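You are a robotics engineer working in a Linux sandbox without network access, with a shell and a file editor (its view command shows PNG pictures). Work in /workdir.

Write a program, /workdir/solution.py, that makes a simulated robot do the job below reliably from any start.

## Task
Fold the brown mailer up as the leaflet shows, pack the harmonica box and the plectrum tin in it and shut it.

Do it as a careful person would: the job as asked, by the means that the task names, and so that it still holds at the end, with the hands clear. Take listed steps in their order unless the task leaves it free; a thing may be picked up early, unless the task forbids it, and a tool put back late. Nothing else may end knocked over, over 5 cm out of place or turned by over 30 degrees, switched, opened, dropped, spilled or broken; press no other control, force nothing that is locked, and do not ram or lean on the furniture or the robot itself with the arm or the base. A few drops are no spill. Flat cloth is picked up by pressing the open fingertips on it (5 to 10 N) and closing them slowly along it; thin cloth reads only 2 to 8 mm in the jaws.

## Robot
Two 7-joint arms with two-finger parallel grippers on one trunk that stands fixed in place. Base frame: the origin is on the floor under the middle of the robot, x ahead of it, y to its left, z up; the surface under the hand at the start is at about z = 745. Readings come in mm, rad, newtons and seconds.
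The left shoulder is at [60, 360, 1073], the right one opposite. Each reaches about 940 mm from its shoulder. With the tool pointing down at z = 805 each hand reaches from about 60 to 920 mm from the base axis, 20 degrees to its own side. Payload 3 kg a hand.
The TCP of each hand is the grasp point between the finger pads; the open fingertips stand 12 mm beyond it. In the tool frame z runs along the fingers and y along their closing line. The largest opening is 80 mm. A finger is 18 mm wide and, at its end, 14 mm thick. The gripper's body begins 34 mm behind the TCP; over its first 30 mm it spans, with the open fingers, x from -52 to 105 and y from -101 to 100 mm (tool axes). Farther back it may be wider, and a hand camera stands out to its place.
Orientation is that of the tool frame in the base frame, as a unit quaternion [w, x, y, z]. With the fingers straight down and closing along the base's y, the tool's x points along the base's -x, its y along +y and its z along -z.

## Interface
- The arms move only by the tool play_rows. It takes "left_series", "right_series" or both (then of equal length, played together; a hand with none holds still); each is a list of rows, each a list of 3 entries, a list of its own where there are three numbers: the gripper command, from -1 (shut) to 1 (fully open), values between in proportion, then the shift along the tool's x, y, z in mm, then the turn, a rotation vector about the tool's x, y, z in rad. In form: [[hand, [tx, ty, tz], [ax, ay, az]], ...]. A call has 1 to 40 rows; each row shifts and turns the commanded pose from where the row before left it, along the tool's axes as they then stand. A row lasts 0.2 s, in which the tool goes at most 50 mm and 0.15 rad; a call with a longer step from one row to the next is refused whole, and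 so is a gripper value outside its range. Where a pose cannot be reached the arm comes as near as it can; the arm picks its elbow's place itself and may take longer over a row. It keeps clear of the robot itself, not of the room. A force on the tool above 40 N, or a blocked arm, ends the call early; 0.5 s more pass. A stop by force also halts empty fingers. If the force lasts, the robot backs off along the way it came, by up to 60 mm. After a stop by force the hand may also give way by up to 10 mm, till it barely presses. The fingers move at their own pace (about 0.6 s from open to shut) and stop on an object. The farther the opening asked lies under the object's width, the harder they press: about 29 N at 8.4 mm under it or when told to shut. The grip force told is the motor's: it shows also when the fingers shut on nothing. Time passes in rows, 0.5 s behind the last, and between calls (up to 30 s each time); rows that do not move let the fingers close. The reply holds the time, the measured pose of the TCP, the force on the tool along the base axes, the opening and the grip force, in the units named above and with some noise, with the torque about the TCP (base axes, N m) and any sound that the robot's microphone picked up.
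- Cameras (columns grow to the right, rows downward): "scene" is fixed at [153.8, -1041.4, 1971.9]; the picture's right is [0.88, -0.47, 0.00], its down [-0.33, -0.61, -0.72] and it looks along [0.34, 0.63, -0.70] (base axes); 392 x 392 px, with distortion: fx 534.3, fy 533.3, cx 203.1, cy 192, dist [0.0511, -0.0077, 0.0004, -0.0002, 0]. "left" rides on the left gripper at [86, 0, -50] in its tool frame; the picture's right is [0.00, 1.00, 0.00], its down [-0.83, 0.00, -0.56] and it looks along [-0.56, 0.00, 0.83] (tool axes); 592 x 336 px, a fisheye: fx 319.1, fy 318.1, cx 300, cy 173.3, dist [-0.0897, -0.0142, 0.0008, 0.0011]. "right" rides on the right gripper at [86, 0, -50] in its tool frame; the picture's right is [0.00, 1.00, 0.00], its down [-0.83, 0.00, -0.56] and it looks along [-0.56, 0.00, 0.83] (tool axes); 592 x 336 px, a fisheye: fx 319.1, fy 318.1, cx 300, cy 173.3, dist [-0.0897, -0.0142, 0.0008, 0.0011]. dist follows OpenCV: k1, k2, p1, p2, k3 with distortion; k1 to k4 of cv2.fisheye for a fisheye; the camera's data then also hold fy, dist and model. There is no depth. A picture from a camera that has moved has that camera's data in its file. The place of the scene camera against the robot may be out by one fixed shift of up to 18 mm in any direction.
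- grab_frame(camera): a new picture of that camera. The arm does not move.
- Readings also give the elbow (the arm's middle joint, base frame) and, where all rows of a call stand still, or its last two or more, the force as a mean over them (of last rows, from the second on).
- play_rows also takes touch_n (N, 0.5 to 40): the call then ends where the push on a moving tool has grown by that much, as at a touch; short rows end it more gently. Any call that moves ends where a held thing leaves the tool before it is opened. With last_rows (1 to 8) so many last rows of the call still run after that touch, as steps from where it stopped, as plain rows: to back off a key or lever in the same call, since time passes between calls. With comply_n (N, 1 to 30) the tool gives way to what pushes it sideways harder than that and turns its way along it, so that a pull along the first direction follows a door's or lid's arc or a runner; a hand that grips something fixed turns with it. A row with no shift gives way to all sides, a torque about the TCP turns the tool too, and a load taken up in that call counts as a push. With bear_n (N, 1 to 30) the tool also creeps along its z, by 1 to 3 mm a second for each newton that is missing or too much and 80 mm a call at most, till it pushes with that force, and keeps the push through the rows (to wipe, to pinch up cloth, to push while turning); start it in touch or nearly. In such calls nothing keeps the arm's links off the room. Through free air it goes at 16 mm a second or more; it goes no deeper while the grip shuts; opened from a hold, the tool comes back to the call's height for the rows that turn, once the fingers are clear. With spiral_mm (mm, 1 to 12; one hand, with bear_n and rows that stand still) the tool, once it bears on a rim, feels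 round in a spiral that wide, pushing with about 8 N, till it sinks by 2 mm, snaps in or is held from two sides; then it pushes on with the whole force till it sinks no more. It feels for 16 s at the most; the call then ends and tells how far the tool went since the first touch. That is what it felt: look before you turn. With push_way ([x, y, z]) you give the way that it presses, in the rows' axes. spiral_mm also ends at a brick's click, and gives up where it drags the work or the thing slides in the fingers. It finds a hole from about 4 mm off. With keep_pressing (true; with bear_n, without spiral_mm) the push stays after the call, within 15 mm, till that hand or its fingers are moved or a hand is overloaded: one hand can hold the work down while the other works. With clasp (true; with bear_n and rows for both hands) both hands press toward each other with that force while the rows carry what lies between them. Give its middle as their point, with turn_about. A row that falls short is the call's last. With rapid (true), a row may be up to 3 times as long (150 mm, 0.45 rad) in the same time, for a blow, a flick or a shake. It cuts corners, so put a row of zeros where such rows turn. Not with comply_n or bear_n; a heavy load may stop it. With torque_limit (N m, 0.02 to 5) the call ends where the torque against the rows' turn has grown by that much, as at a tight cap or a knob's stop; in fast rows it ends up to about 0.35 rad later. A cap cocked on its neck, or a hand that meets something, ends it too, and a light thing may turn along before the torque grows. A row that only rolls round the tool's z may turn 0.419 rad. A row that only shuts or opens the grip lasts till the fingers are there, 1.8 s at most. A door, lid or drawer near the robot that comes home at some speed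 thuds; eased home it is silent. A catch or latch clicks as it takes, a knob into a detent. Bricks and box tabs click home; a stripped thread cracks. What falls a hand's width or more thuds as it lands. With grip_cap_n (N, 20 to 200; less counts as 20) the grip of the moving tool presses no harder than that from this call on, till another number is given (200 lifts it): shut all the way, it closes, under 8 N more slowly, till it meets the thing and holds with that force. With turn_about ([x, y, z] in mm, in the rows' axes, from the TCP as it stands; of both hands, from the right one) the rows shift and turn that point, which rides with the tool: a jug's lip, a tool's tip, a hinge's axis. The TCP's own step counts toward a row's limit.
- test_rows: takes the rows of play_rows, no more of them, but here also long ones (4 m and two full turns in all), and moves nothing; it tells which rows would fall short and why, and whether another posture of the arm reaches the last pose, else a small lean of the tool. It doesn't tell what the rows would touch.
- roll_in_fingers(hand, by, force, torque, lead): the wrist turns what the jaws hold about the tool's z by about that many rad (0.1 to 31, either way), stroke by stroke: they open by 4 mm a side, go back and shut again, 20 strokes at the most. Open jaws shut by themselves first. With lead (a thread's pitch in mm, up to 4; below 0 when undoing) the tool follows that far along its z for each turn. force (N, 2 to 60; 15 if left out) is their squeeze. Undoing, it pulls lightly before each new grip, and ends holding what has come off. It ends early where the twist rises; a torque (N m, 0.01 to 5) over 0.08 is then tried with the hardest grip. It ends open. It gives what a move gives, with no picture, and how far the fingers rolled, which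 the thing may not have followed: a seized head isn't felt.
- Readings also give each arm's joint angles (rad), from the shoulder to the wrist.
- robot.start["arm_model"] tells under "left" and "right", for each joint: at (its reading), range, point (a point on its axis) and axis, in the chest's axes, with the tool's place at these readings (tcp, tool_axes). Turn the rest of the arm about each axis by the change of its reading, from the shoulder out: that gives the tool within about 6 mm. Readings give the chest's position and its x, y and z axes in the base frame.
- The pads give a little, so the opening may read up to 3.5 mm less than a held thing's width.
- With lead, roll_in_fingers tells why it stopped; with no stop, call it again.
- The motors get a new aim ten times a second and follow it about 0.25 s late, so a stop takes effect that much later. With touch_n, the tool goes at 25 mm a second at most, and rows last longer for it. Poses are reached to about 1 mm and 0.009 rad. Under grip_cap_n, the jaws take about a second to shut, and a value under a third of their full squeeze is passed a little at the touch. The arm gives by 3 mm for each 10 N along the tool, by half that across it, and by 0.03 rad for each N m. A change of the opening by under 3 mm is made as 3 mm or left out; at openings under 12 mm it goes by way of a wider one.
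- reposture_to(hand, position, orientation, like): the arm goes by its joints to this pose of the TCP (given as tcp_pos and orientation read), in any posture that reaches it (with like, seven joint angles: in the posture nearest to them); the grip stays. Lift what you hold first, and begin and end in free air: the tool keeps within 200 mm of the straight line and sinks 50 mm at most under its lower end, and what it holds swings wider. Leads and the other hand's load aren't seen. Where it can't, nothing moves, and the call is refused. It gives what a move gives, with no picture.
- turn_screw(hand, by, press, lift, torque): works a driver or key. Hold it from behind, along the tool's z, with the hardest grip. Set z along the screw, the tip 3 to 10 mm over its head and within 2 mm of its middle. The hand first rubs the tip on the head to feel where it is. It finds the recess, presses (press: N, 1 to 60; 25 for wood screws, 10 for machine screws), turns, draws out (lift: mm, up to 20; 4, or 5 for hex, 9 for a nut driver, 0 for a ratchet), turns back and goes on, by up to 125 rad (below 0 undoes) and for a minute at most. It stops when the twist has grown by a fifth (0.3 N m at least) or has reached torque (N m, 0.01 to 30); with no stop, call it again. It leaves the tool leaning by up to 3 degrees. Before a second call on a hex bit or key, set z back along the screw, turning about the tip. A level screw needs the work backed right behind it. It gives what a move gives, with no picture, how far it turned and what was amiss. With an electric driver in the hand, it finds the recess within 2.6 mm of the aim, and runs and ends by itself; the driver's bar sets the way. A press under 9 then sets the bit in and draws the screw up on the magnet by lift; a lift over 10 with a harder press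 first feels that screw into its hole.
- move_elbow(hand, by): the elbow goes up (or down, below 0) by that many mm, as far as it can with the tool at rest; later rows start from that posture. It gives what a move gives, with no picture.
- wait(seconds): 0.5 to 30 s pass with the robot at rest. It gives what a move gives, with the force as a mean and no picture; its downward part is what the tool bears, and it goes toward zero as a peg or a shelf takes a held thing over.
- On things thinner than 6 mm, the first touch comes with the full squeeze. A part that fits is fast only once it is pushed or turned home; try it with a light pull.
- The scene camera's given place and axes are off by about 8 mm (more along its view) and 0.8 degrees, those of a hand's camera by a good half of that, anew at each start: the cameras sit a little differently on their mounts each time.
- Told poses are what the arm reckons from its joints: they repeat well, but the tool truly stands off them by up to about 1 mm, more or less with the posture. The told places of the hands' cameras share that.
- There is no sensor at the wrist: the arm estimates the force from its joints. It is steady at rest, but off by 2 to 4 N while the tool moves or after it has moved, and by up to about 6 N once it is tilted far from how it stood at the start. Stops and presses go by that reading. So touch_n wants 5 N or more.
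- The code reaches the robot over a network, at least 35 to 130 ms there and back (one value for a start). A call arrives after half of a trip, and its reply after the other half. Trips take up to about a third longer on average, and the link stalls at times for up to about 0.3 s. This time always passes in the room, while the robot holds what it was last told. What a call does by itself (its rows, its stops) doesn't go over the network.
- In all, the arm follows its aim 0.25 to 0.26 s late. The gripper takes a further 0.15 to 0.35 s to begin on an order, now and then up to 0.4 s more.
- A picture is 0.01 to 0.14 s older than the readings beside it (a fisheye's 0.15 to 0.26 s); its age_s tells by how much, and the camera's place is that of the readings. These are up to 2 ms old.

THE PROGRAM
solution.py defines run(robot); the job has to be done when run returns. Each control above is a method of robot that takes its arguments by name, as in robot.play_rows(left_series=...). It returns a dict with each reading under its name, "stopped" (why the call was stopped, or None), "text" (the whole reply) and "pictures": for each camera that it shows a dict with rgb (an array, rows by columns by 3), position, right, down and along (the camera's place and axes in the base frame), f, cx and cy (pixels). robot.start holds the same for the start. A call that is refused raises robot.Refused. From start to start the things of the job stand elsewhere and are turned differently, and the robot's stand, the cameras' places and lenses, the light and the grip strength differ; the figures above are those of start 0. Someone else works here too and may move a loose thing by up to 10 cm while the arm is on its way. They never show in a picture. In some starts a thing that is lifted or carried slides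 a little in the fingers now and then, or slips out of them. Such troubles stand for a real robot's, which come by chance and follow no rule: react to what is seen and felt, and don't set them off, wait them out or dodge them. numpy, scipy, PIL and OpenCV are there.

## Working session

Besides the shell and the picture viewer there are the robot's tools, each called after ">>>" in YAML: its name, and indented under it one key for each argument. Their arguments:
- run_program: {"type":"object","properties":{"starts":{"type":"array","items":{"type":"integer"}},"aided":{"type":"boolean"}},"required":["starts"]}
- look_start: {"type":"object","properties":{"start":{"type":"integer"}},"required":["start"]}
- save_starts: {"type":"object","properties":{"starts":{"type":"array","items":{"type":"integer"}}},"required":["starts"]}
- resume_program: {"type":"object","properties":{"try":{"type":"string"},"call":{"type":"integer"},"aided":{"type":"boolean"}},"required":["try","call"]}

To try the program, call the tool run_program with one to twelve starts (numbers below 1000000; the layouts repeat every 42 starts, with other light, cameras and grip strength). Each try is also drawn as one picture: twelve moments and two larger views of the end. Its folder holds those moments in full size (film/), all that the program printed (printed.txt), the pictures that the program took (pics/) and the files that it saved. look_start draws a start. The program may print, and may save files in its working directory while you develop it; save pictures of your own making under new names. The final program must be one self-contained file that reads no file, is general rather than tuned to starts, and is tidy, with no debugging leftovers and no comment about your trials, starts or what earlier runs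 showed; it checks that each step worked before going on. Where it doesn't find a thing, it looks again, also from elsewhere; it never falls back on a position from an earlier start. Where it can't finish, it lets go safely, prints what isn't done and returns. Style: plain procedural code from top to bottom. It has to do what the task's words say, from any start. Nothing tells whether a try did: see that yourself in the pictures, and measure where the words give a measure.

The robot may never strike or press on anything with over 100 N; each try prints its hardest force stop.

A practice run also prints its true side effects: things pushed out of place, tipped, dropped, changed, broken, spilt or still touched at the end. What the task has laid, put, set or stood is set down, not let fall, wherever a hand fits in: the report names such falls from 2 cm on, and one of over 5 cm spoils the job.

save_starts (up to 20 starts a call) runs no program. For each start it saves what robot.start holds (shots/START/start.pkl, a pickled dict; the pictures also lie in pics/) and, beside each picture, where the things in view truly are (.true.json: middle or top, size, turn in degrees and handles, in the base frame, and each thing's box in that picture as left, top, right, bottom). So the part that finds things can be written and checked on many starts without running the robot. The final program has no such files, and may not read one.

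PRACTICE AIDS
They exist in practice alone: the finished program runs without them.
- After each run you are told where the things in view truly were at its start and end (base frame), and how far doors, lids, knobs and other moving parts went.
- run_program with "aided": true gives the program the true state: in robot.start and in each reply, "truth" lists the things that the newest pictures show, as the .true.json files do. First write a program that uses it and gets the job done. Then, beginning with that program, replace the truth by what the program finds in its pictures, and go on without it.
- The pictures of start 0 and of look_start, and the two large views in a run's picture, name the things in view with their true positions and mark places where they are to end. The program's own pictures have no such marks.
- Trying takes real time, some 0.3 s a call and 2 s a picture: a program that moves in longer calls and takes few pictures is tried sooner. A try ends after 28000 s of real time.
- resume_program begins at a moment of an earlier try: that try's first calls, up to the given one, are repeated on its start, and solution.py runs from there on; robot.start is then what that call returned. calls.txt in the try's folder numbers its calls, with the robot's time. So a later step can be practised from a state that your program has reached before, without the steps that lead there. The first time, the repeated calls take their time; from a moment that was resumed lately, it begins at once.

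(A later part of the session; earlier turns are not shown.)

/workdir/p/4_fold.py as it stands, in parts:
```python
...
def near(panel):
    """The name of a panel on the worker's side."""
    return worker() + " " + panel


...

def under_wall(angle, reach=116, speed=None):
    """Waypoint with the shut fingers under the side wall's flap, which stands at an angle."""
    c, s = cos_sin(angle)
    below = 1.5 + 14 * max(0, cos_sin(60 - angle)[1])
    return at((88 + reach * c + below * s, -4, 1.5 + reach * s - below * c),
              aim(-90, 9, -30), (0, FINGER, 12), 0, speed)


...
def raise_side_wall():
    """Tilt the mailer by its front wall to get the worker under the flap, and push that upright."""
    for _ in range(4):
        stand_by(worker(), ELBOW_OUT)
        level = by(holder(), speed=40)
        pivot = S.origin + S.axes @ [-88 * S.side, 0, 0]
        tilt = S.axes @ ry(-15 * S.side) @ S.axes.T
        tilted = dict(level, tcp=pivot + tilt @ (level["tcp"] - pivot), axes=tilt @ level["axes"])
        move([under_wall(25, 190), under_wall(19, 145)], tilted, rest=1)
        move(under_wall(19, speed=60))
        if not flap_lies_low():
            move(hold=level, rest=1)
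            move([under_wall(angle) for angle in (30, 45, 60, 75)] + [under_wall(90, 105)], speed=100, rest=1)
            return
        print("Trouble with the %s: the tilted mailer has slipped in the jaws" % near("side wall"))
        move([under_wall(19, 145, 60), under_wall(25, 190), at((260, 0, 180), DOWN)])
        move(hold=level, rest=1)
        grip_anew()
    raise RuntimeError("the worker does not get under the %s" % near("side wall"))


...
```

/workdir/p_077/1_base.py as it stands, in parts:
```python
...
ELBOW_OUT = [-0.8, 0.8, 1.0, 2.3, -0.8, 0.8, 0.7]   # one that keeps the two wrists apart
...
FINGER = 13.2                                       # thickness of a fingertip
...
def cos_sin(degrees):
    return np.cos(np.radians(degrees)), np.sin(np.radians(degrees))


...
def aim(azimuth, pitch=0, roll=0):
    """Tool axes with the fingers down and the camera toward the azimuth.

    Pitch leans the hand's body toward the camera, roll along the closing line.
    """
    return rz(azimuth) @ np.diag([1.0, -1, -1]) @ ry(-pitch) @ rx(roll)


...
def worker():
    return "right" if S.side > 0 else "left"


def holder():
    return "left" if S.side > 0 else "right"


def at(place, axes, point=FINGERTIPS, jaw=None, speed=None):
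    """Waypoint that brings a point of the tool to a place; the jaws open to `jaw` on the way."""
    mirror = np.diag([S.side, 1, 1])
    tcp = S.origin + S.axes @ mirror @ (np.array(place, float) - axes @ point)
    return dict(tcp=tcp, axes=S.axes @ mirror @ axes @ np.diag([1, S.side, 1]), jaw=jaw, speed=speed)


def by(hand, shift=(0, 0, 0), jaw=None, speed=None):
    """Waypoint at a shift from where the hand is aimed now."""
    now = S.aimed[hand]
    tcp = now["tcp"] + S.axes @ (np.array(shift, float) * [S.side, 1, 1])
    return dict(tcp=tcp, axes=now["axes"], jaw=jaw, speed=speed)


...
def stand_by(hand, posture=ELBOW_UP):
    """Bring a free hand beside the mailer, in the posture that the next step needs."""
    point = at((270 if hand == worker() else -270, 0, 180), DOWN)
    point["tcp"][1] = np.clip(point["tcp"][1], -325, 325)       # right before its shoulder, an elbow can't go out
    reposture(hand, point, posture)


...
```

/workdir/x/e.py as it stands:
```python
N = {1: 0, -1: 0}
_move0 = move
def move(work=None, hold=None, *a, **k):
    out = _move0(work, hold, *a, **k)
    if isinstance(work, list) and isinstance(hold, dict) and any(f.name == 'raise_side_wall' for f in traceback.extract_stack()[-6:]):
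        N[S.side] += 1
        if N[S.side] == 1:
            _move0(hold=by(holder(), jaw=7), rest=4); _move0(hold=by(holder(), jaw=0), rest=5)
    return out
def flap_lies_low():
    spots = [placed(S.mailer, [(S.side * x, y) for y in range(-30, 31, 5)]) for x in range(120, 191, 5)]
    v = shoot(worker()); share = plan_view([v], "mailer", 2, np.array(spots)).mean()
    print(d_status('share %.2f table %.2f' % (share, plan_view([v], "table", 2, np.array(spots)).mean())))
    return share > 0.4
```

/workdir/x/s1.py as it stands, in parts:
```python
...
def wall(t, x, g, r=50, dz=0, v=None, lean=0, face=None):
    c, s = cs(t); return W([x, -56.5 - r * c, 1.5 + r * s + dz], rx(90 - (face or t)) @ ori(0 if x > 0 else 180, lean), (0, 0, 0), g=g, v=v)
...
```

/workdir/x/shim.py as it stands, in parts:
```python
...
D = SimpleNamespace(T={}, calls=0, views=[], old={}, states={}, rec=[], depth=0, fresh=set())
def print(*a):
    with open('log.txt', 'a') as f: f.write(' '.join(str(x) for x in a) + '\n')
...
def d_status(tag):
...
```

```bash
cd /workdir && cp -r p p_082 && python3 - <<'E'
f='p/4_fold.py'; s=open(f).read()
old=s[s.index('def under_wall('):s.index('def flap_lies_low')]
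new='''def leaning_out(x, y, z, speed=None):
    """Waypoint for the inner tip of the shut fingers, with the hand leaning away from the box."""
    return at((x, y, z), aim(-90, 9, -30), (0, FINGER, 12), 0, speed)


def under_wall(angle, reach=116, speed=None):
    """Waypoint with the shut fingers under the side wall's flap, which stands at an angle."""
    c, s = cos_sin(angle)
    below = 1.5 + 14 * max(0, cos_sin(60 - angle)[1])
    return leaning_out(88 + reach * c + below * s, -4, 1.5 + reach * s - below * c, speed)


def nudge_front_ear():
    """Push the front ear in once more, for one that sticks out jams the rising side wall."""
    move([leaning_out(150, -18, 110), leaning_out(125, -18, 45), leaning_out(60, -18, 45, 60),
          leaning_out(125, -18, 45, 100), leaning_out(240, -4, 120)])


'''
s=s.replace(old,new)
s=s.replace('''        stand_by(worker(), ELBOW_OUT)
        level = by(holder(), speed=40)
''','''        stand_by(worker(), ELBOW_OUT)
        nudge_front_ear()
        level = by(holder(), speed=40)
''')
open(f,'w').write(s)
E
cat >> x/e.py <<'E'
def nudge_front_ear():
    for p in ([leaning_out(150, -18, 110), leaning_out(125, -18, 45)], leaning_out(85, -18, 45, 60), leaning_out(60, -18, 45, 60), leaning_out(125, -18, 45, 100), leaning_out(240, -4, 120)):
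        _move0(p, rest=1); print(d_status('nudge'), '%.1f' % D.T[near('front ear')]['now'])
E
./mk resume=071_start476:3 last=4 extra=x/e.py verbose=grip_anew
```

```text
resume 071_start476 call 131
```

>>> resume_program:
  try: "071_start476"
  call: 131
  aided: true

```text
start 476: the program ran to its end; ended at 586 s after 126 calls; force stops 0; side effects: band mailer front is still touched; picture: runs/083_start476/film.png
truly, at the start (base frame, mm): brown mailer middle [531.0, 37.0, 746.0], turned 16.0 degrees; harmonica box middle [697.0, 264.0, 756.0], turned -143.0 degrees; brown mailer inside top [529.0, 41.0, 748.0], turned 16.0 degrees; plectrum tin middle [675.0, -249.0, 754.0], turned 20.0 degrees; brown mailer lid middle [481.0, 204.0, 746.0], turned to -0.0 degrees (shut 90.0, open 0.0); brown mailer right lid wing middle [578.0, 233.0, 746.0], turned to 0.0 degrees (shut 90.0, open 0.0); brown mailer tuck flap middle [458.0, 284.0, 746.0], turned to -0.0 degrees (shut 90.0, open 0.0); brown mailer back wall middle [506.0, 121.0, 746.0], turned to -0.0 degrees (shut 90.0, open 0.0); brown mailer right back ear middle [612.0, 151.0, 746.0], turned to 0.0 degrees (shut 90.0, open 0.0); brown mailer left lid wing middle [385.0, 176.0, 746.0], turned to 0.0 degrees (shut 90.0, open 0.0); brown mailer left front ear middle [449.0, -77.0, 746.0], turned to -0.0 degrees (shut 90.0, open 0.0); brown mailer left back ear middle [401.0, 89.0, 746.0], turned to 0.0 degrees (shut 90.0, open 0.0); brown mailer right outer wall middle [646.0, 71.0, 746.0], turned to -0.0 degrees (shut 90.0, open 0.0); brown mailer front wall middle [555.0, -47.0, 746.0], turned to 0.0 degrees (shut 90.0, open 0.0); brown mailer right wall top middle [679.0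, 80.0, 746.0], turned to 0.0 degrees (shut 90.0, open 0.0); reel nut middle [440.0, -405.0, 752.0], turned -90.0 degrees
truly, at the end (base frame, mm): brown mailer middle [483.0, -2.0, 746.0], turned -90.0 degrees; harmonica box middle [684.0, 314.0, 756.0], turned 90.0 degrees; brown mailer inside top [487.0, -2.0, 748.0], turned -90.0 degrees; plectrum tin middle [648.0, -286.0, 754.0], turned 90.0 degrees; brown mailer front wall middle [426.0, -2.0, 778.0], turned to 89.9 degrees (shut 90.0, open 0.0); brown mailer right inner wall middle [483.0, -83.0, 779.0], turned to 90.9 degrees (shut 90.0, open 0.0); brown mailer right outer wall middle [483.0, -90.0, 778.0], turned to 89.6 degrees (shut 90.0, open 0.0); brown mailer right wall top middle [483.0, -87.0, 810.0], turned to 88.4 degrees (shut 90.0, open 0.0); brown mailer back wall middle [539.0, -2.0, 778.0], turned to 89.9 degrees (shut 90.0, open 0.0); brown mailer right lid wing middle [539.0, -102.0, 865.0], turned to 0.0 degrees (shut 90.0, open 0.0); brown mailer lid middle [539.0, -2.0, 864.0], turned to 0.8 degrees (shut 90.0, open 0.0); brown mailer left inner wall middle [483.0, 79.0, 779.0], turned to 90.5 degrees (shut 90.0, open 0.0); brown mailer left wall top middle [483.0, 83.0, 810.0], turned to 88.9 degrees (shut 90.0, open 0.0); brown mailer left outer wall middle [483.0, 87.0, 778.0], turned to 89.6 degrees (shut 90.0, open 0.0); brown mailer left back ear middle [514.0, 83.0, 777.0], turned to 89.5 degrees (shut 90.0, open 0.0); brown mailer left lid wing middle [538.0, 98.0, 865.0], turned to 0.1 degrees (shut 90.0, open 0.0)
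truly, parts that move: brown mailer lid turns from 90 (shut) to 0 (open) degrees: -0 at the start, -0.1 to 2.9 on the way, 0.8 at the end; brown mailer right lid wing turns from 90 (shut) to 0 (open) degrees: 0 at the start, 0 to 0 on the way, 0 at the end; brown mailer tuck flap turns from 90 (shut) to 0 (open) degrees: -0 at the start, -0 to 1.3 on the way, 1.2 at the end; brown mailer back wall turns from 90 (shut) to 0 (open) degrees: -0 at the start, -0 to 91.8 on the way, 89.9 at the end; brown mailer right back ear turns from 90 (shut) to 0 (open) degrees: 0 at the start, 0 to 91.6 on the way, 89.5 at the end; brown mailer left lid wing turns from 90 (shut) to 0 (open) degrees: 0 at the start, 0 to 0.1 on the way, 0.1 at the end; brown mailer left front ear turns from 90 (shut) to 0 (open) degrees: -0 at the start, -0 to 135 on the way, 89.5 at the end; brown mailer left back ear turns from 90 (shut) to 0 (open) degrees: 0 at the start, 0 to 91.2 on the way, 89.5 at the end
```

```bash
cd /workdir; cat runs/083_start476/log.txt
```

```text
#### step 3 fold_side_walls from call 131
135 328s hold_leaning_front |l w2.8 |r F-1,-4,16 e0,1,5 > F=81 B=52 lfe=77 lbe=88 rfe=78 rbe=88
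140 344s straighten_walls |l F-2,-1,8 w2.8 > F=92 B=91
      seen ok 0.00 1.2,0.4,0.1 B 92/91; lfe 85/77
144 353s   nudge |l F0,-1,9 w2.8 |r w29.0 78.4
145 355s   nudge |l F0,0,9 w2.8 > rfe=91 91.2
146 356s   nudge |l F0,0,9 w2.8 > rfe=133 132.9
147 358s   nudge |l F0,0,9 w2.8 > rfe=79 78.6
148 360s   nudge |l F1,1,8 w2.8 78.6
   ~~ turn 151 left 0.052
   ~~ turn 152 left 0.052
153 368s   share 1.00 table 0.00 |l e0,0,5 w2.8 > B=69 lfe=70 lbe=82 M-9,0,1 y0 t0
Trouble with the right side wall: the tilted mailer has slipped in the jaws
   ~~ turn 154 left 0.054
156 375s   . |l e-1,1,7 > F=72 B=63 lbe=88 M-2,11,1 y-1 t1
157 378s   . > F=64 M-2,10,1 y0 t0
158 381s   . |l w2.8 > F=82
   !! call 159 ['right hand : row 1']
159 383s     raise_elbow righ |l w2.8
163 398s   straighten_walls |l F0,0,7 w2.8 > F=92 B=91
164 401s   . |l F0,1,7 w2.8
      seen ok 0.00 1.4,0.2,-0.2 B 92/91; lfe 85/70
167 408s   nudge |l F0,0,8 w2.8 |r w32.0 78.4
168 409s   nudge |l F0,0,8 w2.8 > rfe=94 93.6
169 411s   nudge |l F-1,0,8 w2.8 > rfe=134 133.7
170 412s   nudge |l F0,0,8 w2.8 > rfe=79 78.6
171 414s   nudge |l F-2,0,8 e1,0,3 w2.8 78.6
174 417s   share 0.00 table 0.23 |l F-2,-2,6 e0,0,3 w3.6 > F=88 lo=14 M-4,2,23 y0 t14
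176 422s raise_side_wall |l F-2,0,6 e0,1,3 w2.8 > F=92 lo=1 rfe=89 ro=86 rt=6 ri=6
181 431s roll_inner_wall |l F0,0,7 e1,0,3 w2.8 |r F-5,-3,-1 > ro=89 rt=74 ri=94
   183 flat         z 25.6 Fz 0 w 33.8 gf 1 o 88 t 81 i 72 tab 52.3,10.2 B 90
   !! call 185 ['stopped in row 6 (right hand): the held thing left the tool; the commanded pose is now the measured one']
   188 (17, 7, 0)   z 23.0 Fz 18 w 9.4 gf 17 o 90 t 74 i 106 tab 82.0,2.6 B 90
   !! call 189 ['heard: click, click']
   189 (12.5, 7, 9) z 21.1 Fz 25 w 11.2 gf 23 o 90 t 80 i 101 tab 81.9,1.9 B 90
   190 (12.5, 7, 0) z 21.0 Fz 22 w 9.6 gf 17 o 90 t 80 i 101 tab 82.1,2.0 B 90
   193 flat         z 24.8 Fz 0 w 22.4 gf 0 o 90 t 88 i 91 tab 80.8,1.0 B 90
195 464s latch_inner_wall |l F-1,1,9 e0,1,3 w2.8 > rt=88 ri=91 M-1,3,1 y0 t1
      seen ok 0.00 0.7,-0.6,-0.5 lfe 85/71
200 475s   leave_card-
201 478s let_go_of_front-
      seen ok 0.00 1.3,-1.0,0.1 lfe 85/71
      seen ok 0.00 0.4,-0.9,0.3 lfe 85/71
209 494s hold_upright_front- |r w2.8
211 498s   nudge |l w32.4 |r w2.8 71.0
212 499s   nudge |r w2.8 > lfe=97 96.7
213 501s   nudge |r w2.8 > lfe=135 135.0
214 502s   nudge |r w2.8 > lfe=80 79.7
215 504s   nudge |r w2.8 79.7
220 511s   share 1.00 table 0.00 |r w2.8 M16,1,1 y0 t0
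Trouble with the left side wall: the tilted mailer has slipped in the jaws
223 519s   . |r e0,0,4 M6,0,0 y0 t0
224 521s   . |r e0,0,4 w2.8 M6,0,1 y0 t0
225 523s   . |r e0,0,4 w2.8 M6,0,1 y0 t0
      seen ok 0.00 -0.2,-0.7,-0.1 B 91/90
228 528s   nudge |l w32.0 |r e0,0,4 w2.8 79.6
229 530s   nudge |r e0,0,4 w2.8 > lfe=94 93.9
230 531s   nudge |r e0,0,4 w2.8 > lfe=133 133.4
231 533s   nudge |r e0,0,4 w2.8 > lfe=80 79.7
232 535s   nudge |r e0,0,4 w2.8 79.7
235 538s   share 0.00 table 0.11 |r F-2,-3,9 w2.8 M3,1,20 y0 t13
237 542s raise_side_wall- |r F3,-3,10 e0,1,3 w2.8 > lfe=89 lo=86 lt=6 li=5
242 552s roll_inner_wall- |l w20.8 |r F-1,-2,10 e-1,1,3 w2.8 > lo=89 lt=94 li=68
   244 flat         z 25.4 Fz -1 w 34.0 gf 1 o 89 t 95 i 55 tab 48.9,10.2 B 90
   !! call 248 ['heard: click, click']
   248 (17, 7, 0)   z 23.7 Fz 19 w 9.6 gf 16 o 90 t 80 i 100 tab 82.0,1.9 B 90
   249 (12.5, 7, 9) z 21.4 Fz 27 w 11.2 gf 22 o 90 t 83 i 98 tab 82.0,1.6 B 90
   250 (12.5, 7, 0) z 21.2 Fz 26 w 9.6 gf 16 o 90 t 83 i 97 tab 82.0,1.6 B 90
   253 flat         z 25.7 Fz -2 w 22.4 gf 0 o 90 t 89 i 90 tab 80.7,1.0 B 90
255 583s latch_inner_wall- |r F-2,-3,6 e-1,1,3 w2.8 > lt=89 li=90
      seen ok 0.00 1.2,-1.2,0.3 
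```

```bash
cd /workdir && python3 - <<'E'
f='p/4_fold.py'; s=open(f).read()
old=s[s.index('    move([leaning_out(150, -18, 110)'):s.index('\n\ndef flap_lies_low')]
new='''    move([leaning_out(150, -18, 110), leaning_out(135, -18, 45)], rest=4)
    move([leaning_out(60, -18, 45, 60), leaning_out(125, -18, 45, 100), leaning_out(240, -4, 120)])
'''
s=s.replace(old,new); open(f,'w').write(s)
E
./mk final && cp solution.py final_084.py && cp -r p p_084 && awk 'length>120' solution.py | wc -l && python3 -m pyflakes solution.py; python3 -c "import solution"; diff final_077.py solution.py
```

```text
0
1323a1324,1328
> def leaning_out(x, y, z, speed=None):
>     """Waypoint for the inner tip of the shut fingers, with the hand leaning away from the box."""
>     return at((x, y, z), aim(-90, 9, -30), (0, FINGER, 12), 0, speed)
> 
> 
1328,1329c1333,1357
<     return at((88 + reach * c + below * s, -4, 1.5 + reach * s - below * c),
<               aim(-90, 9, -30), (0, FINGER, 12), 0, speed)
---
>     return leaning_out(88 + reach * c + below * s, -4, 1.5 + reach * s - below * c, speed)
> 
> 
> def nudge_front_ear():
>     """Push the front ear in once more, for one that sticks out jams the rising side wall."""
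>     move([leaning_out(150, -18, 110), leaning_out(135, -18, 45)], rest=4)
>     move([leaning_out(60, -18, 45, 60), leaning_out(125, -18, 45, 100), leaning_out(240, -4, 120)])
> 
> 
> def flap_lies_low():
>     """Whether the worker, from under the side wall's flap, sees card where it should see the table."""
>     spots = [placed(S.mailer, [(S.side * x, y) for y in range(-30, 31, 5)]) for x in range(120, 191, 5)]
>     return plan_view([shoot(worker())], "mailer", 2, np.array(spots)).mean() > 0.4
> 
> 
> def grip_anew():
>     """Ease the holder's jaws and take the front wall as deep as before."""
>     loose_walls = angle_of(holder() + " outer") < 45
>     move(hold=by(holder(), jaw=10), rest=4)
>     if loose_walls:
>         move(hold=front_hold(82, 10, speed=15), rest=1)
>     require(close_on_front(), "the front wall is not in the holder's jaws")
>     if loose_walls:
>         straighten_walls()
>     look({"back": (55, 95)})
1334,1342c1362,1379
<     stand_by(worker(), ELBOW_OUT)
<     level = by(holder(), speed=40)
<     pivot = S.origin + S.axes @ [-88 * S.side, 0, 0]
<     tilt = S.axes @ ry(-15 * S.side) @ S.axes.T
<     tilted = dict(level, tcp=pivot + tilt @ (level["tcp"] - pivot), axes=tilt @ level["axes"])
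<     move([under_wall(25, 190), under_wall(19, 145)], tilted, rest=1)
<     move(under_wall(19, speed=60))
<     move(hold=level, rest=1)
<     move([under_wall(angle) for angle in (30, 45, 60, 75)] + [under_wall(90, 105)], speed=100, rest=1)
---
>     for _ in range(4):
>         stand_by(worker(), ELBOW_OUT)
>         nudge_front_ear()
>         level = by(holder(), speed=40)
>         pivot = S.origin + S.axes @ [-88 * S.side, 0, 0]
>         tilt = S.axes @ ry(-15 * S.side) @ S.axes.T
>         tilted = dict(level, tcp=pivot + tilt @ (level["tcp"] - pivot), axes=tilt @ level["axes"])
>         move([under_wall(25, 190), under_wall(19, 145)], tilted, rest=1)
>         move(under_wall(19, speed=60))
>         if not flap_lies_low():
>             move(hold=level, rest=1)
>             move([under_wall(angle) for angle in (30, 45, 60, 75)] + [under_wall(90, 105)], speed=100, rest=1)
>             return
>         print("Trouble with the %s: the tilted mailer has slipped in the jaws" % near("side wall"))
>         move([under_wall(19, 145, 60), under_wall(25, 190), at((260, 0, 180), DOWN)])
>         move(hold=level, rest=1)
>         grip_anew()
>     raise RuntimeError("the worker does not get under the %s" % near("side wall"))
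python3.13: No module named pyflakes
```

```bash
cd /workdir && cat p/2_sight.py p/3_layout.py
```

```text
# ---------------------------------------------------------------- the shapes of the things

def rectangle(x0, x1, y0, y1):
    return [(x0, y0), (x1, y0), (x1, y1), (x0, y1)]


def mailer_panels():
    """The flat blank: each panel's parent, a point and the axis of its crease, and its outline."""
    ear = [(85, 59.5), (136, 59.5), (136, 101), (112, 116), (85, 116)]
    wing = [(77, 122), (95, 127), (112, 142), (130, 168), (130, 203), (77, 222)]
    tuck = [(-72, 229.5), (72, 229.5), (72, 270), (66, 280), (56, 286), (-56, 286), (-66, 280), (-72, 270)]
    panels = {
        "floor": (None, None, None, rectangle(-88, 88, -56.5, 56.5)),
        "front": ("floor", (0, -56.5, 0), (-1, 0, 0), rectangle(-85, 85, -119, -56.5)),
        "back": ("floor", (0, 56.5, 0), (1, 0, 0), rectangle(-85, 85, 56.5, 120)),
        "lid": ("back", (0, 120, 0), (1, 0, 0), rectangle(-77, 77, 120, 229.5)),
        "tuck": ("lid", (0, 229.5, 0), (1, 0, 0), tuck),
    }
    for side, sign in (("right ", 1), ("left ", -1)):
        for name, parent, crease, outline in (
                ("front ear", "front", 85, [(x, -y) for x, y in ear]),
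                ("back ear", "back", 85, ear),
                ("wing", "lid", 77, wing),
                ("outer", "floor", 88, rectangle(88, 151.5, -58, 58)),
                ("top", side + "outer", 151.5, rectangle(151.5, 158, -53, 53)),
                ("inner", side + "top", 158, [(158, -53), (218.3, -50), (218.3, 50), (158, 53)])):
            panels[side + name] = (parent, (sign * crease, 0, 0), (0, -sign, 0),
                                   [(sign * x, y) for x, y in outline])
    return panels


def face(corners):
    """The edges of a convex face, repeated to make eight."""
    corners = np.array(corners, float)
    return np.resize(np.stack([corners, np.roll(corners, -1, 0)], 1), (8, 2, 3))


def slab(length, width, top):
    foot = rectangle(-length / 2, length / 2, -width / 2, width / 2)
    sides = [face([(*a, 0), (*b, 0), (*b, top), (*a, top)]) for a, b in zip(foot, foot[1:] + foot[:1])]
    return np.array(sides + [face([(*corner, top) for corner in foot])])


PANELS = mailer_panels()
PANEL_FACES = {name: np.array([face([(x, y, z) for x, y in panel[3]]) for z in (-1.5, 1.5)])
               for name, panel in PANELS.items()}
TIN, HARMONICA = "plectrum tin", "harmonica box"
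SIZES = {TIN: (79, 51, 19), HARMONICA: (105, 34, 22)}
ITEM_FACES = {name: slab(*size) for name, size in SIZES.items()}


def faces_of(name, state):
    """The faces of a thing in the base frame.

    The mailer's state holds the angle of each crease, an item's the height where its colour begins.
    """
    if name in SIZES:
        lowest = min(state.get("foot", 0), SIZES[name][2] - 1)
        faces = np.maximum(ITEM_FACES[name], [-np.inf, -np.inf, lowest]) + [0, 0, state.get("z", 0)]
    else:
        tipped = rx(-state.get("tip", 0))
        poses = {"floor": (tipped, [0, 56.5, 1.5] - tipped @ [0, 56.5, 0])}
        for panel, (parent, point, axis, _) in PANELS.items():
            if parent:
                axes, origin = poses[parent]
                folded = axes @ spin(axis, state.get(panel, 0))
                poses[panel] = (folded, origin + (axes - folded) @ point)
        faces = np.concatenate([PANEL_FACES[panel] @ axes.T + origin for panel, (axes, origin) in poses.items()])
    return faces @ rz(state["yaw"]).T + [state["x"], state["y"], TABLE]


# ---------------------------------------------------------------- pictures

# Colours as (log red/green, log green/blue) against the table's own, and how far they may stray.
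# Folded, the card has deeper colours in its own shade; they are too like the floor's to search for the blank by.
COLOURS = {"table": ([(0, 0)], 0.08), "blank": ([(0.33, 0.16), (0.37, 0.21)], 0.10),
           "mailer": ([(0.33, 0.16), (0.38, 0.25), (0.42, 0.34)], 0.10),
           TIN: ([(0.98, 0.12)], 0.33), HARMONICA: ([(-0.11, -0.38)], 0.15)}
CELL = 4
GRID = np.stack(np.meshgrid(np.arange(160, 1080, CELL), np.arange(-720, 720, CELL), indexing="ij"), -1)


def tints(rgb):
    """Each pixel's colour as log ratios, and whether it is bright enough to tell."""
    logs = np.log(cv2.GaussianBlur(rgb, (0, 0), 0.8) + 4)
    return logs[..., :2] - logs[..., 1:], logs.mean(2) > 3


def table_tint(rgb):
    """The commonest greenish colour of a picture."""
    chroma, lit = tints(rgb)
    greenish = chroma[lit & (chroma[..., 0] < 0)]
    tint = np.percentile(greenish, [30, 50], axis=0).diagonal()
    for radius in (0.15, 0.1, 0.06, 0.06):
        tint = np.median(greenish[np.linalg.norm(greenish - tint, axis=1) < radius], 0)
    return tint


def make_view(hand, picture):
    """A picture with its colours sorted. A camera's first picture tells how it shows the table."""
    rgb = picture["rgb"].astype(np.float32)
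    if hand not in S.green:
        S.green[hand] = table_tint(rgb)
    ratios = np.exp(S.green[hand] + COLOURS["blank"][0][0] - 0.03)
    for channel, full, most in ((1, 248, 290), (0, 235, 380)):  # where bright card fills a channel, the next one tells
        likely = np.clip(rgb[..., channel + 1] * ratios[channel], rgb[..., channel], most)
        rgb[..., channel] = np.where(rgb[..., channel] > full, likely, rgb[..., channel])
    chroma, lit = tints(rgb)
    chroma = chroma - S.green[hand]
    rows, columns = np.indices(lit.shape)
    lit &= (rows < picture["cy"] + 75) | (abs(abs(columns - picture["cx"]) - 145) > 65)        # not the open fingers
    masks = {name: lit & (np.linalg.norm(chroma[:, :, None] - colours, axis=3).min(2) < radius)
             for name, (colours, radius) in COLOURS.items()}
    masks[TIN] = filled(masks[TIN]) & ~masks["table"]           # glare can whiten all of its lid but the rim
    return dict(picture, hand=hand, chroma=chroma, masks=masks)


def shoot(hand):
    return make_view(hand, S.robot.grab_frame(camera=hand)["pictures"][hand])


def camera(view, mount=None):
    """The place and axes of a view's camera, corrected for how it sits on its mount."""
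    mount = S.mount[view["hand"]] if mount is None else mount
    axes = np.column_stack([view["right"], view["down"], view["along"]])
    return view["position"] + axes @ mount[:3], axes @ rx(mount[3]) @ ry(mount[4]) @ rz(mount[5])


def fisheye(view, angle):
    return angle * np.polyval([*view["dist"][3::-1], 1], angle ** 2)


def pixels_of(view, points):
    eye, axes = camera(view)
    x, y, z = np.moveaxis((points - eye) @ axes, -1, 0)
    radius = np.hypot(x, y) + 1e-9
    scale = fisheye(view, np.minimum(np.arctan2(radius, z), 1.35)) / radius
    return x * scale * view["f"] + view["cx"], y * scale * view["fy"] + view["cy"]


def rays_of(view, pixels):
    """Unit rays through (column, row) pixels, in the camera's axes."""
    flat = (pixels - [view["cx"], view["cy"]]) / [view["f"], view["fy"]]
    radius = np.linalg.norm(flat, axis=1) + 1e-9
    angles = np.linspace(0, 1.35, 200)
    angle = np.interp(radius, fisheye(view, angles), angles)
    return np.column_stack([flat * (np.sin(angle) / radius)[:, None], np.cos(angle)])


def plan_view(views, name, height, grid=GRID):
    """The cells of a grid in which a view shows the colour at that height."""
    points = np.dstack([grid, np.full(grid.shape[:2], TABLE + height)])
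    seen = np.zeros(grid.shape[:2], bool)
    for view in views:
        columns, rows = np.float32(pixels_of(view, points))
        seen |= cv2.remap(view["masks"][name].astype(np.uint8), columns, rows, cv2.INTER_NEAREST) > 0
    return seen


def grow(mask, cells):
    return cv2.dilate(mask.astype(np.uint8), cv2.getStructuringElement(cv2.MORPH_ELLIPSE, (2 * cells + 1,) * 2)) > 0


def shrink(mask, cells):
    return ~grow(~mask, cells)


def filled(mask):
    """Each patch of a mask filled out to its convex hull."""
    hulls = np.zeros(mask.shape, np.uint8)
    for outline in cv2.findContours(grow(mask, 2).astype(np.uint8), cv2.RETR_EXTERNAL, cv2.CHAIN_APPROX_SIMPLE)[0]:
        cv2.fillConvexPoly(hulls, cv2.convexHull(outline), 1)
    return shrink(hulls > 0, 2)


def blobs(mask):
    """The connected parts of a mask, largest first."""
    count, labels, stats, _ = cv2.connectedComponentsWithStats(mask.astype(np.uint8))
    return [labels == 1 + i for i in np.argsort(-stats[1:count, cv2.CC_STAT_AREA])[:4]]


def on_table(view, mask):
    """The parts of a mask that border on the table, as far as the table lies behind them."""
    eye, axes = camera(view)
    rays = rays_of(view, np.argwhere(mask)[:, ::-1]) @ axes.T
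    places = eye[:2] + rays[:, :2] * (eye[2] - TABLE) / np.maximum(-rays[:, 2:], 0.01)
    cells = np.clip((places - GRID[0, 0]) / CELL, 0, np.array(S.top.shape) - 1).astype(int)
    mask[mask] = shrink(S.top, 3)[tuple(cells.T)]
    labels = cv2.connectedComponents(grow(mask, 2).astype(np.uint8))[1]
    return mask & np.isin(labels, labels[grow(view["masks"]["table"], 2)])


def samples(view, name, centre, reach):
    """Rays near a place that meet the thing (+1), its outline (0) or the ground about it (-1)."""
    colour = np.array(COLOURS[name][0][0])
    score = view["chroma"] @ colour / (colour @ colour) - 0.55
    thing = shrink(view["masks"][name], 1)
    ground = shrink(view["masks"]["table"] | view["masks"]["mailer"] & (name in SIZES), 1)
    if name == "mailer":
        thing = on_table(view, thing)
    border = grow(thing, 4) & grow(ground, 4)
    outline = []
    for down, right in ((0, 1), (1, 0)):
        after = np.roll(score, (-down, -right), (0, 1))
        rows, columns = np.nonzero(border & (score * after < 0))
        part = score[rows, columns] / (score - after)[rows, columns]
        outline.append(np.column_stack([columns + right * part, rows + down * part]))
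    eye, axes = camera(view)
    toward = (np.array([*centre, TABLE + 10]) - eye) @ axes
    groups = []
    for pixels, most in ((np.argwhere(thing)[:, ::-1], 150), (np.vstack(outline), 450),
                         (np.argwhere(ground)[:, ::-1], 300)):
        rays = rays_of(view, pixels)
        rays = rays[np.linalg.norm(np.cross(rays, toward), axis=1) < reach]
        groups.append(np.random.default_rng(0).permutation(rays)[:most])
    return view, np.vstack(groups), np.repeat([1, 0, -1], [len(rays) for rays in groups])


def misfits(faces, sampled, mounts=None):
    """By how many pixels each sample disagrees with the silhouette of the faces."""
    errors = []
    for view, rays, labels in sampled:
        eye, axes = camera(view, mounts[view["hand"]] if mounts else None)
        edges = (faces - eye) @ axes
        normals = np.cross(edges[:, :, 0], edges[:, :, 1])
        inward = np.where(np.sum(normals[:, 0] * edges.mean((1, 2)), 1) < 0, -1, 1)
        normals *= inward[:, None, None] / np.linalg.norm(normals, axis=2, keepdims=True)
        outside = -(normals @ rays.T).min(1).max(0) * view["f"]
        errors.append(np.where(labels == 0, outside, np.maximum(labels * outside, 0)))
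    return np.concatenate(errors)


def badness(errors, scale):
    return np.mean(errors ** 2 / (errors ** 2 + scale ** 2))


def solve(errors_at, start, spread, scales):
    """Robust least squares from coarse to fine, drawn toward the start by its spread."""
    values, prior = start.copy(), np.diag(1 / spread ** 2)
    for scale in scales:
        errors = errors_at(values)
        slopes = np.array([errors_at(values + step) - errors for step in 0.05 * np.eye(len(values))]) / 0.05
        weighted = slopes / (2 * scale * (1 + (errors / scale) ** 2)) ** 2
        values -= np.linalg.solve(weighted @ slopes.T + prior, weighted @ errors + prior @ (values - start))
    return values


def fit(name, guess, spread, sampled, coarse=15):
    """The state near a guess that suits the samples best, and the share of its outline that they miss."""
    def errors_at(values):
        return misfits(faces_of(name, {**guess, **dict(zip(spread, values))}), sampled)

    values = solve(errors_at, np.array([guess.get(key, 0) for key in spread], float),
                   np.array(list(spread.values()), float), np.geomspace(coarse, 1.2, 12))
    errors, labels = errors_at(values), np.concatenate([labels for _, _, labels in sampled])
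    wrong = np.sum(np.abs(errors[labels >= 0]) > 3) + np.sum(errors[labels < 0] > 3)
    return {**guess, **dict(zip(spread, values))}, wrong / max(np.sum(labels >= 0), 1) + (np.sum(labels == 0) < 25)


def best_fit(name, guesses, spread, sampled):
    """Fit from the likeliest of many guesses."""
    ranked = sorted(guesses, key=lambda guess: badness(misfits(faces_of(name, guess), sampled), 12))
    return min((fit(name, guess, spread, sampled) for guess in ranked[:6]), key=lambda result: result[1])


def find_item(name, views, z=0):
    """The state of the tin or the harmonica box, or None if the views do not show it."""
    length, width, height = SIZES[name]
    found = []
    for blob in blobs(shrink(grow(plan_view(views, name, z + height) & S.top, 6), 7)):
        x, y = GRID[blob].mean(0)
        if 0.15 < blob.sum() * CELL ** 2 / (length * width) < 2.5:
            guesses = [dict(x=x, y=y, z=z, yaw=yaw, foot=12) for yaw in range(0, 180, 30)]
            sampled = [samples(view, name, (x, y), 85) for view in views]
            found.append(best_fit(name, guesses, dict(x=30, y=30, yaw=30, foot=5), sampled))
    state, missed = min(found, key=lambda result: result[1], default=(None, 1))
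    return state if missed < 0.4 else None


def find_blank(views, most_missed=0.25):
    """The state of the flat blank, or None if the views do not show it."""
    for blob in blobs(shrink(plan_view(views, "blank", 3), 2))[:1]:
        middle = GRID[blob].mean(0)
        guesses = []
        for yaw in range(-180, 180, 10):
            x, y = middle - rz(yaw)[:2, 1] * 55
            guesses.append(dict(x=x, y=y, yaw=yaw))
        sampled = [samples(view, "blank", middle, 270) for view in views]
        state, missed = best_fit("mailer", guesses, dict(x=40, y=40, yaw=15), sampled)
        if missed < most_missed:
            return state
    return None


def calibrate(views, blank):
    """Work out how each camera sits on its hand from views of the blank taken from different sides."""
    sampled = [samples(view, "blank", (blank["x"], blank["y"]), 300) for view in views]

    def errors_at(values):
        return misfits(faces_of("mailer", dict(zip(("x", "y", "yaw"), values))), sampled,
                       dict(left=values[3:9], right=values[9:]))

    values = solve(errors_at, np.r_[blank["x"], blank["y"], blank["yaw"], np.zeros(12)],
                   np.r_[20, 20, 5, [4, 4, 4, 0.5, 0.5, 0.5] * 2], np.geomspace(10, 0.8, 14))
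    S.mount = dict(left=values[3:9], right=values[9:])
    return dict(zip(("x", "y", "yaw"), values))


def track(views, changed):
    """Bring the mailer's state up to date. `changed` gives the range of each angle that is in doubt."""
    spread = {**dict.fromkeys(list(PANELS)[1:], 4), **dict.fromkeys(changed, 12), "x": 8, "y": 8, "yaw": 3}
    sampled = [samples(view, "mailer", (S.mailer["x"], S.mailer["y"]), 330) for view in views]
< truncated lines 313-356 >
... of a thing's own frame in the base frame."""
    return np.array(points, float) @ rz(state["yaw"])[:2, :2].T + [state["x"], state["y"]]


def zones(state):
    return cover(placed(state, rectangle(*zone)) for zone in WORK_ZONES)


def footprint(name):
    return cover(faces_of(name, S.mailer if name == "mailer" else S.items[name]))


def shoot_both(place, axes):
    point = at(place, axes, jaw=80)
    move(point, mirrored(point), rest=2)
    for hand in HANDS:
        settle(hand)
    return [shoot(hand) for hand in HANDS]


def update_items(views):
    for name in SIZES:
        state = find_item(name, views)
        if state:
            S.items[name] = state


def survey():
    """Find the blank and the items, map the table, and choose the place to work at."""
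    views = []
    for x, y in ((500, 0), (560, 130), (560, -130)):
        set_frame(x, y, -90)
        views += shoot_both((170, -70, 370), aim(-100, -6)) + shoot_both((230, 60, 300), aim(5))
        blank = find_blank(views, 0.55)
        if blank:
            S.mailer = calibrate(views, blank)
            green = plan_view(views, "table", 0)
            S.top = cover([GRID[green & blobs(shrink(green | footprint("mailer"), 1))[0]]])
            update_items(views)
            if len(S.items) == len(SIZES):
                break
    else:
        raise RuntimeError("the mailer, the tin or the harmonica box is not to be seen")
    strip = np.stack(np.meshgrid(np.arange(200, 600), np.arange(-250, 251, 10), indexing="ij"), -1)
    seen = plan_view(views[2:4], "table", 0, strip)
    S.edge = np.percentile(strip[seen.argmax(0), 0, 0][seen.any(0)], 30) - EDGE_BLUR
    loose = grow(footprint("mailer"), 3) | grow(footprint(TIN) | footprint(HARMONICA), 9)
    S.clutter = grow(shrink(shrink(S.top, 2) & ~green & ~loose, 1), 1)

    def drawback(place):
        off_table = cover([placed(place, rectangle(-300, 300, 0, 130))]) & ~S.top
        return ((grow(zones(place), 2) & S.clutter).sum() + off_table.sum() / 5
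                + abs(place["y"]) / 20 + abs(place["x"] - 480) / 20)

    S.place = min((dict(x=max(S.edge + depth, NEAREST), y=y, yaw=-90)
                   for depth in range(90, 171, 10) for y in range(-100, 101, 10)), key=drawback)


def look_at_blank():
    """Look at the flat blank and the items with both hands."""
    for x, y, height in ((S.mailer["x"], S.mailer["y"], 300), (520, 0, 380)):
        set_frame(np.clip(x, 440, 600), np.clip(y, -120, 120), -90)
        point = at((190, -30, height), aim(-30))
        reposture(worker(), point, ELBOW_UP)
        reposture(holder(), mirrored(point), ELBOW_UP)
        views = shoot_both((190, -30, height), aim(-30))
        update_items(views)
        blank = find_blank(views)
        if blank:
            S.mailer = blank
            return
    raise RuntimeError("the flat mailer is not to be seen")


# ---------------------------------------------------------------- picking up and setting down

def side_of(state):
    return 1 if state["y"] < S.place["y"] else -1


def in_reach(state, side):
    return np.hypot(state["x"] - SHOULDER[0], state["y"] + side * SHOULDER[1]) < REACH


def cramped(name):
    """Whether the item lies too far away for an upright hand, or too near a big thing."""
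    item = S.items[name]
    body = cover([placed(item, rectangle(-29, 29, -101, 101))])
    return not in_reach(item, side_of(item)) or (body & grow(shrink(S.clutter, 10), 10)).any()


def over_item(state, height, lean=0, **options):
    """Waypoint above an item with the jaws across it. A leaning hand takes it by its near end."""
    azimuth = wrap((state["yaw"] - S.yaw) * S.side + 80, 180) - 80
    x, y = local(state["x"], state["y"]) + 1.5 * lean * np.array(cos_sin(azimuth))
    return at((x, y, height), aim(azimuth, lean), **options)


def draw_near(name):
    """Stretch out, press on an item's near edge and draw it toward the shoulder."""
    item, (length, width, height) = S.items[name], SIZES[name]
    middle = local(item["x"], item["y"])
    x, y = local(SHOULDER[0], -S.side * SHOULDER[1]) - middle
    azimuth = np.degrees(np.arctan2(y, x))
    c, s = cos_sin(azimuth - (item["yaw"] - S.yaw) * S.side)
    edge = 1 / max(abs(c) / (length / 2 - 11), abs(s) / (width / 2 - 11))

    def tip(drawn, above, speed=None):
        x, y = middle + (edge + drawn) * np.array(cos_sin(azimuth))
        return at((x, y, height + above), aim(azimuth, 30), (8.8, 0, 12), 0, speed)

    move([tip(120, 110), tip(30, 40), tip(0, 7, 60)], rest=3, may_stop=True)
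    move([tip(0, -2.5, 10), tip(120, -2.5, 40)], may_stop=True)
    move([by(worker(), (0, 0, 20), speed=40), tip(130, 110)])
    S.items[name] = dict(item, **dict(zip("xy", tip(80 - edge, 0)["tcp"])))


def has_item(name):
    return 15 < opening(worker()) < SIZES[name][1] + 8


def seek(name):
    """Look for an item from high above with the worker, at one place after another."""
    for x, y in ((260, 40), (200, 180), (150, -60)):
        move(at((x, y, 330), aim(-50), jaw=80), rest=2)
        state = find_item(name, [shoot(worker())])
        if state:
            return state
    raise RuntimeError("the %s is not to be seen" % name)


def pick(name, height, lean=0):
    """Take an item with the worker's fingertips at a height, after a last look from right above it."""
    hand = worker()
    for _ in range(6):
        point = over_item(S.items[name], height, lean)
        if not in_reach(dict(zip("xy", point["tcp"] - 190 * point["axes"][:, 2])), S.side):
            draw_near(name)
        was = S.items[name]
        move(over_item(was, 130, lean, jaw=80), rest=2)
        settle(hand)
        state = S.items[name] = find_item(name, [shoot(hand)]) or seek(name)
        if np.hypot(state["x"] - was["x"], state["y"] - was["y"]) > 20:
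            continue
        move([over_item(state, 90, lean), over_item(state, 36, lean)], rest=1)
        if move(over_item(state, height, lean), speed=25, touch_n=8, may_stop=True):
            move(by(hand, jaw=0), rest=6, may_stop=True)
            if has_item(name):
                S.carried = name
                return
        move(by(hand, jaw=80), rest=3)
        move(by(hand, (0, 0, 90)))
    raise RuntimeError("the %s cannot be picked up" % name)


def carry(path, speed=150):
    """Move the carried item. Returns whether it is still in the hand."""
    arrived = move(path, speed=speed, rest=1, may_stop=True)
    if not arrived:
        move(by(worker()), rest=4, may_stop=True)
    if has_item(S.carried):
        return arrived or move(path[-1], speed=speed, rest=1)
    S.carried = None
    move(by(worker(), (0, 0, 60), jaw=80))
    return False


def release(gap):
    move(by(worker(), jaw=min(80, opening(worker()) + gap)), rest=4)
    S.carried = None


def put_down():
    """Set down whatever is carried, right where the hand is."""
    if S.carried:
        move(by(worker(), (0, 0, TABLE + 19 - measured(worker())["tcp"][2])), speed=25, touch_n=6, may_stop=True)
        release(6)


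def parking_spot(name, avoid, side):
    """The free spot on one side of the work place that lies nearest to the item, or None."""
    length, width, _ = SIZES[name]
    item = S.items[name]
    taken = avoid | ~grow(S.top, 2) | footprint("mailer") | grow(footprint(TIN if name == HARMONICA else HARMONICA), 8)
    own = np.ones((int(width + 24) // CELL | 1, int(length + 24) // CELL | 1), np.uint8)
    hand = np.ones((170 // CELL | 1, 80 // CELL | 1), np.uint8)
    free = (cv2.dilate(taken.astype(np.uint8), own) | cv2.dilate(S.clutter.astype(np.uint8), own)
            | cv2.dilate(S.clutter.astype(np.uint8), hand)) == 0
    ahead, aside = np.moveaxis(GRID - [S.place["x"], S.place["y"]], -1, 0)
    free &= (ahead < 300) & (-side * aside > 200) & (-side * aside < 340)
    effort = np.linalg.norm(GRID - [item["x"], item["y"]], axis=2) + ahead
    return dict(zip("xy", GRID[free][effort[free].argmin()]), yaw=-90) if free.any() else None


def park(name, spot):
    """Carry an item low over the table to a spot and set it down there."""
    lean = 15 if cramped(name) else 0
    pick(name, 9, lean)
    if carry([by(worker(), (0, -2 * lean, 36)), over_item(spot, 45, lean), over_item(spot, 22, lean)]):
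        move(over_item(spot, 8, lean), speed=20, touch_n=6, may_stop=True)
        release(25)
        S.items[name] = spot
        move(by(worker(), (0, 0, 100)))


# ---------------------------------------------------------------- laying the blank straight

def between(start, end, part):
    return dict(x=start["x"] + part * (end["x"] - start["x"]), y=start["y"] + part * (end["y"] - start["y"]),
                yaw=start["yaw"] + part * wrap(end["yaw"] - start["yaw"]))


def swept(start, end):
    """The cells that the blank and the pushing fingers pass over."""
    states = [between(start, end, part) for part in np.linspace(0, 1, 9)]
    fingers = rectangle(-175, 175, -85, 85)
    return cover([*(placed(state, fingers) for state in states),
                  *(polygon for state in states for polygon in faces_of("mailer", state)[::2])])


def stroke_toward(start, goal):
    """As much of the way to the goal as two fingers in corners of the blank can push it at once.

    Returns the end state and, for the right and the left wall, whether the finger stands behind it
    (+1) or before it (-1).
    """
    turn = np.clip(wrap(goal["yaw"] - start["yaw"]), -50, 50)
    in_line = (24 - np.sign(turn) * start["yaw"]) % 180     # after this turn the arms would cross
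    if in_line > 10:
        turn = np.clip(turn, -in_line - 6, in_line + 6)
    axes = rz(start["yaw"] + turn / 2)[:2, :2]
    shift = axes.T @ [goal["x"] - start["x"], goal["y"] - start["y"]]
    swing = 150 * np.radians(abs(turn))
    if abs(turn) > 15 or abs(shift[1]) < swing and abs(shift[0]) < 1.3 * abs(turn):
        shift *= min(1, 1.3 * abs(turn) / (np.linalg.norm(shift) + 1e-9))
        corners = (-1, 1) if turn > 0 else (1, -1)
    elif shift[1] > abs(shift[0]):
        shift, corners = np.array([np.clip(shift[0], -shift[1] / 2, shift[1] / 2), max(shift[1], swing)]), (-1, -1)
    else:
        shift, corners = np.array([shift[0], min(shift[1], -swing)]), (1, 1)
    x, y = axes @ shift
    return dict(x=start["x"] + x, y=start["y"] + y, yaw=start["yaw"] + turn), corners


def plan_strokes(state):
    """The strokes that take the blank to the table's edge, with its front wall toward the robot."""
    goal = dict(S.place, x=S.edge + OVERHANG)
    turning = dict(S.place, x=S.edge + 165, y=np.clip(S.place["y"], -60, 60))
    strokes = []
    while len(strokes) < 8:
        turn = abs(wrap(goal["yaw"] - state["yaw"]))
        if turn < 2.5 and abs(state["x"] - goal["x"]) < 4 and abs(state["y"] - goal["y"]) < 15:
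            break
        end, corners = stroke_toward(state, turning if turn > 15 else goal)
        far = np.hypot(state["x"] - turning["x"], state["y"] - turning["y"]) > 25
        if turn > 15 and far and (grow(swept(state, end), 2) & S.clutter).any():
            end, corners = stroke_toward(state, dict(turning, yaw=state["yaw"]))
        strokes.append((state, end, corners))
        state = end
    return strokes


def push_blank(start, end, corners):
    """Set a shut hand on the table in each of two corners of the blank and push it along."""
    middle = between(start, end, 0.5)
    walls = sorted((1, -1), key=lambda wall: placed(middle, (wall * 150, corners[wall < 0] * 67))[1])
    axes = aim(180 - 90 * round(middle["yaw"] / 90))
    aside, along = CORNER + abs(axes @ (8.8, FINGER, 0))[:2]

    def fingers(state, gap, heights, speed=None):
        set_frame(state["x"], state["y"], state["yaw"])
        return [at((wall * (aside + max(gap - 1, 0)), corners[wall < 0] * (along + gap), height),
                   axes, jaw=0, speed=speed) for wall, height in zip(walls, heights)]

    def apart(state):
        """Raised hands, on their own sides of the table and not too near the shoulders."""
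        right, left = fingers(state, 8, (70, 70))
        spread = np.array([0, max(0, 300 - left["tcp"][1] + right["tcp"][1]) / 2, 0])
        return [dict(point, tcp=np.maximum(point["tcp"] + shift, [390, -np.inf, 0]))
                for point, shift in ((right, -spread), (left, spread))]

    def go(*pairs, **options):
        move([pair[0] for pair in pairs], [pair[1] for pair in pairs], **options)

    go(apart(start), fingers(start, 8, (35, 35)), fingers(start, 8, (7, 7), 80), rest=1)
    go(fingers(start, 8, (-1.5, -1.5), 6), rest=1, may_stop=True)
    felt = [measured(hand)["tcp"][2] - FINGERTIPS[2] - TABLE for hand in (worker(), holder())]
    heights = [height + 1.3 if height > -0.8 else 1.7 for height in felt]     # beyond the table's edge, nothing is felt
    if max(felt) < 1.8:
        parts = np.linspace(0, 1, 2 + int(abs(end["yaw"] - start["yaw"]) / 6))
        go(fingers(start, 8, heights, 20), fingers(start, 1, heights, 30),
           *[fingers(between(start, end, part), 0, heights, 50) for part in parts],
           fingers(end, 0.1, heights, 0.5), fingers(end, 7, (3, 3), 40))
        start = end
    go(fingers(start, 8, (40, 40)), apart(start))


def clear_the_way(strokes):
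    """Set an item aside that lies where the work needs room. Returns whether there was one."""
    needed = zones(S.place if strokes else dict(S.place, y=S.mailer["y"]))
    passed = [swept(start, end) for start, end, _ in strokes]
    ever, next_up = np.any([needed, *passed], 0), [*passed, needed][0]
    for name in SIZES:
        own = side_of(S.items[name])
        sides = (own, -own) if in_reach(S.items[name], -own) else (own,)
        for avoid, side in ((avoid, side) for avoid in (ever, next_up) for side in sides):
            in_the_way = (footprint(name) & avoid).any() or avoid is ever and cramped(name)
            spot = parking_spot(name, avoid, side) if in_the_way else None
            if spot:
                S.side = side
                move(hold=at((-430, -60, 300), aim(-150)))
                park(name, spot)
                stand_by(worker())
                return True
    return False


def lay_out():
    """Clear the items out of the way and push the blank to the table's edge."""
    for attempt in range(16):
        strokes = plan_strokes(S.mailer)
        try:
            if attempt < 10 and clear_the_way(strokes):
                S.side = 1
            elif strokes:
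                push_blank(*strokes[0])
            else:
                set_frame(S.mailer["x"], S.mailer["y"], S.mailer["yaw"])
                return
        except RuntimeError as trouble:
            print("Trouble while laying out: %s" % trouble)
            put_down()
            S.side = 1
            for hand in HANDS:
                move_hand(hand, by(hand, (0, 0, max(0, TABLE + 120 - S.aimed[hand]["tcp"][2]))),
                          speed=80, may_stop=True)
        look_at_blank()
    raise RuntimeError("the blank cannot be laid straight")
```

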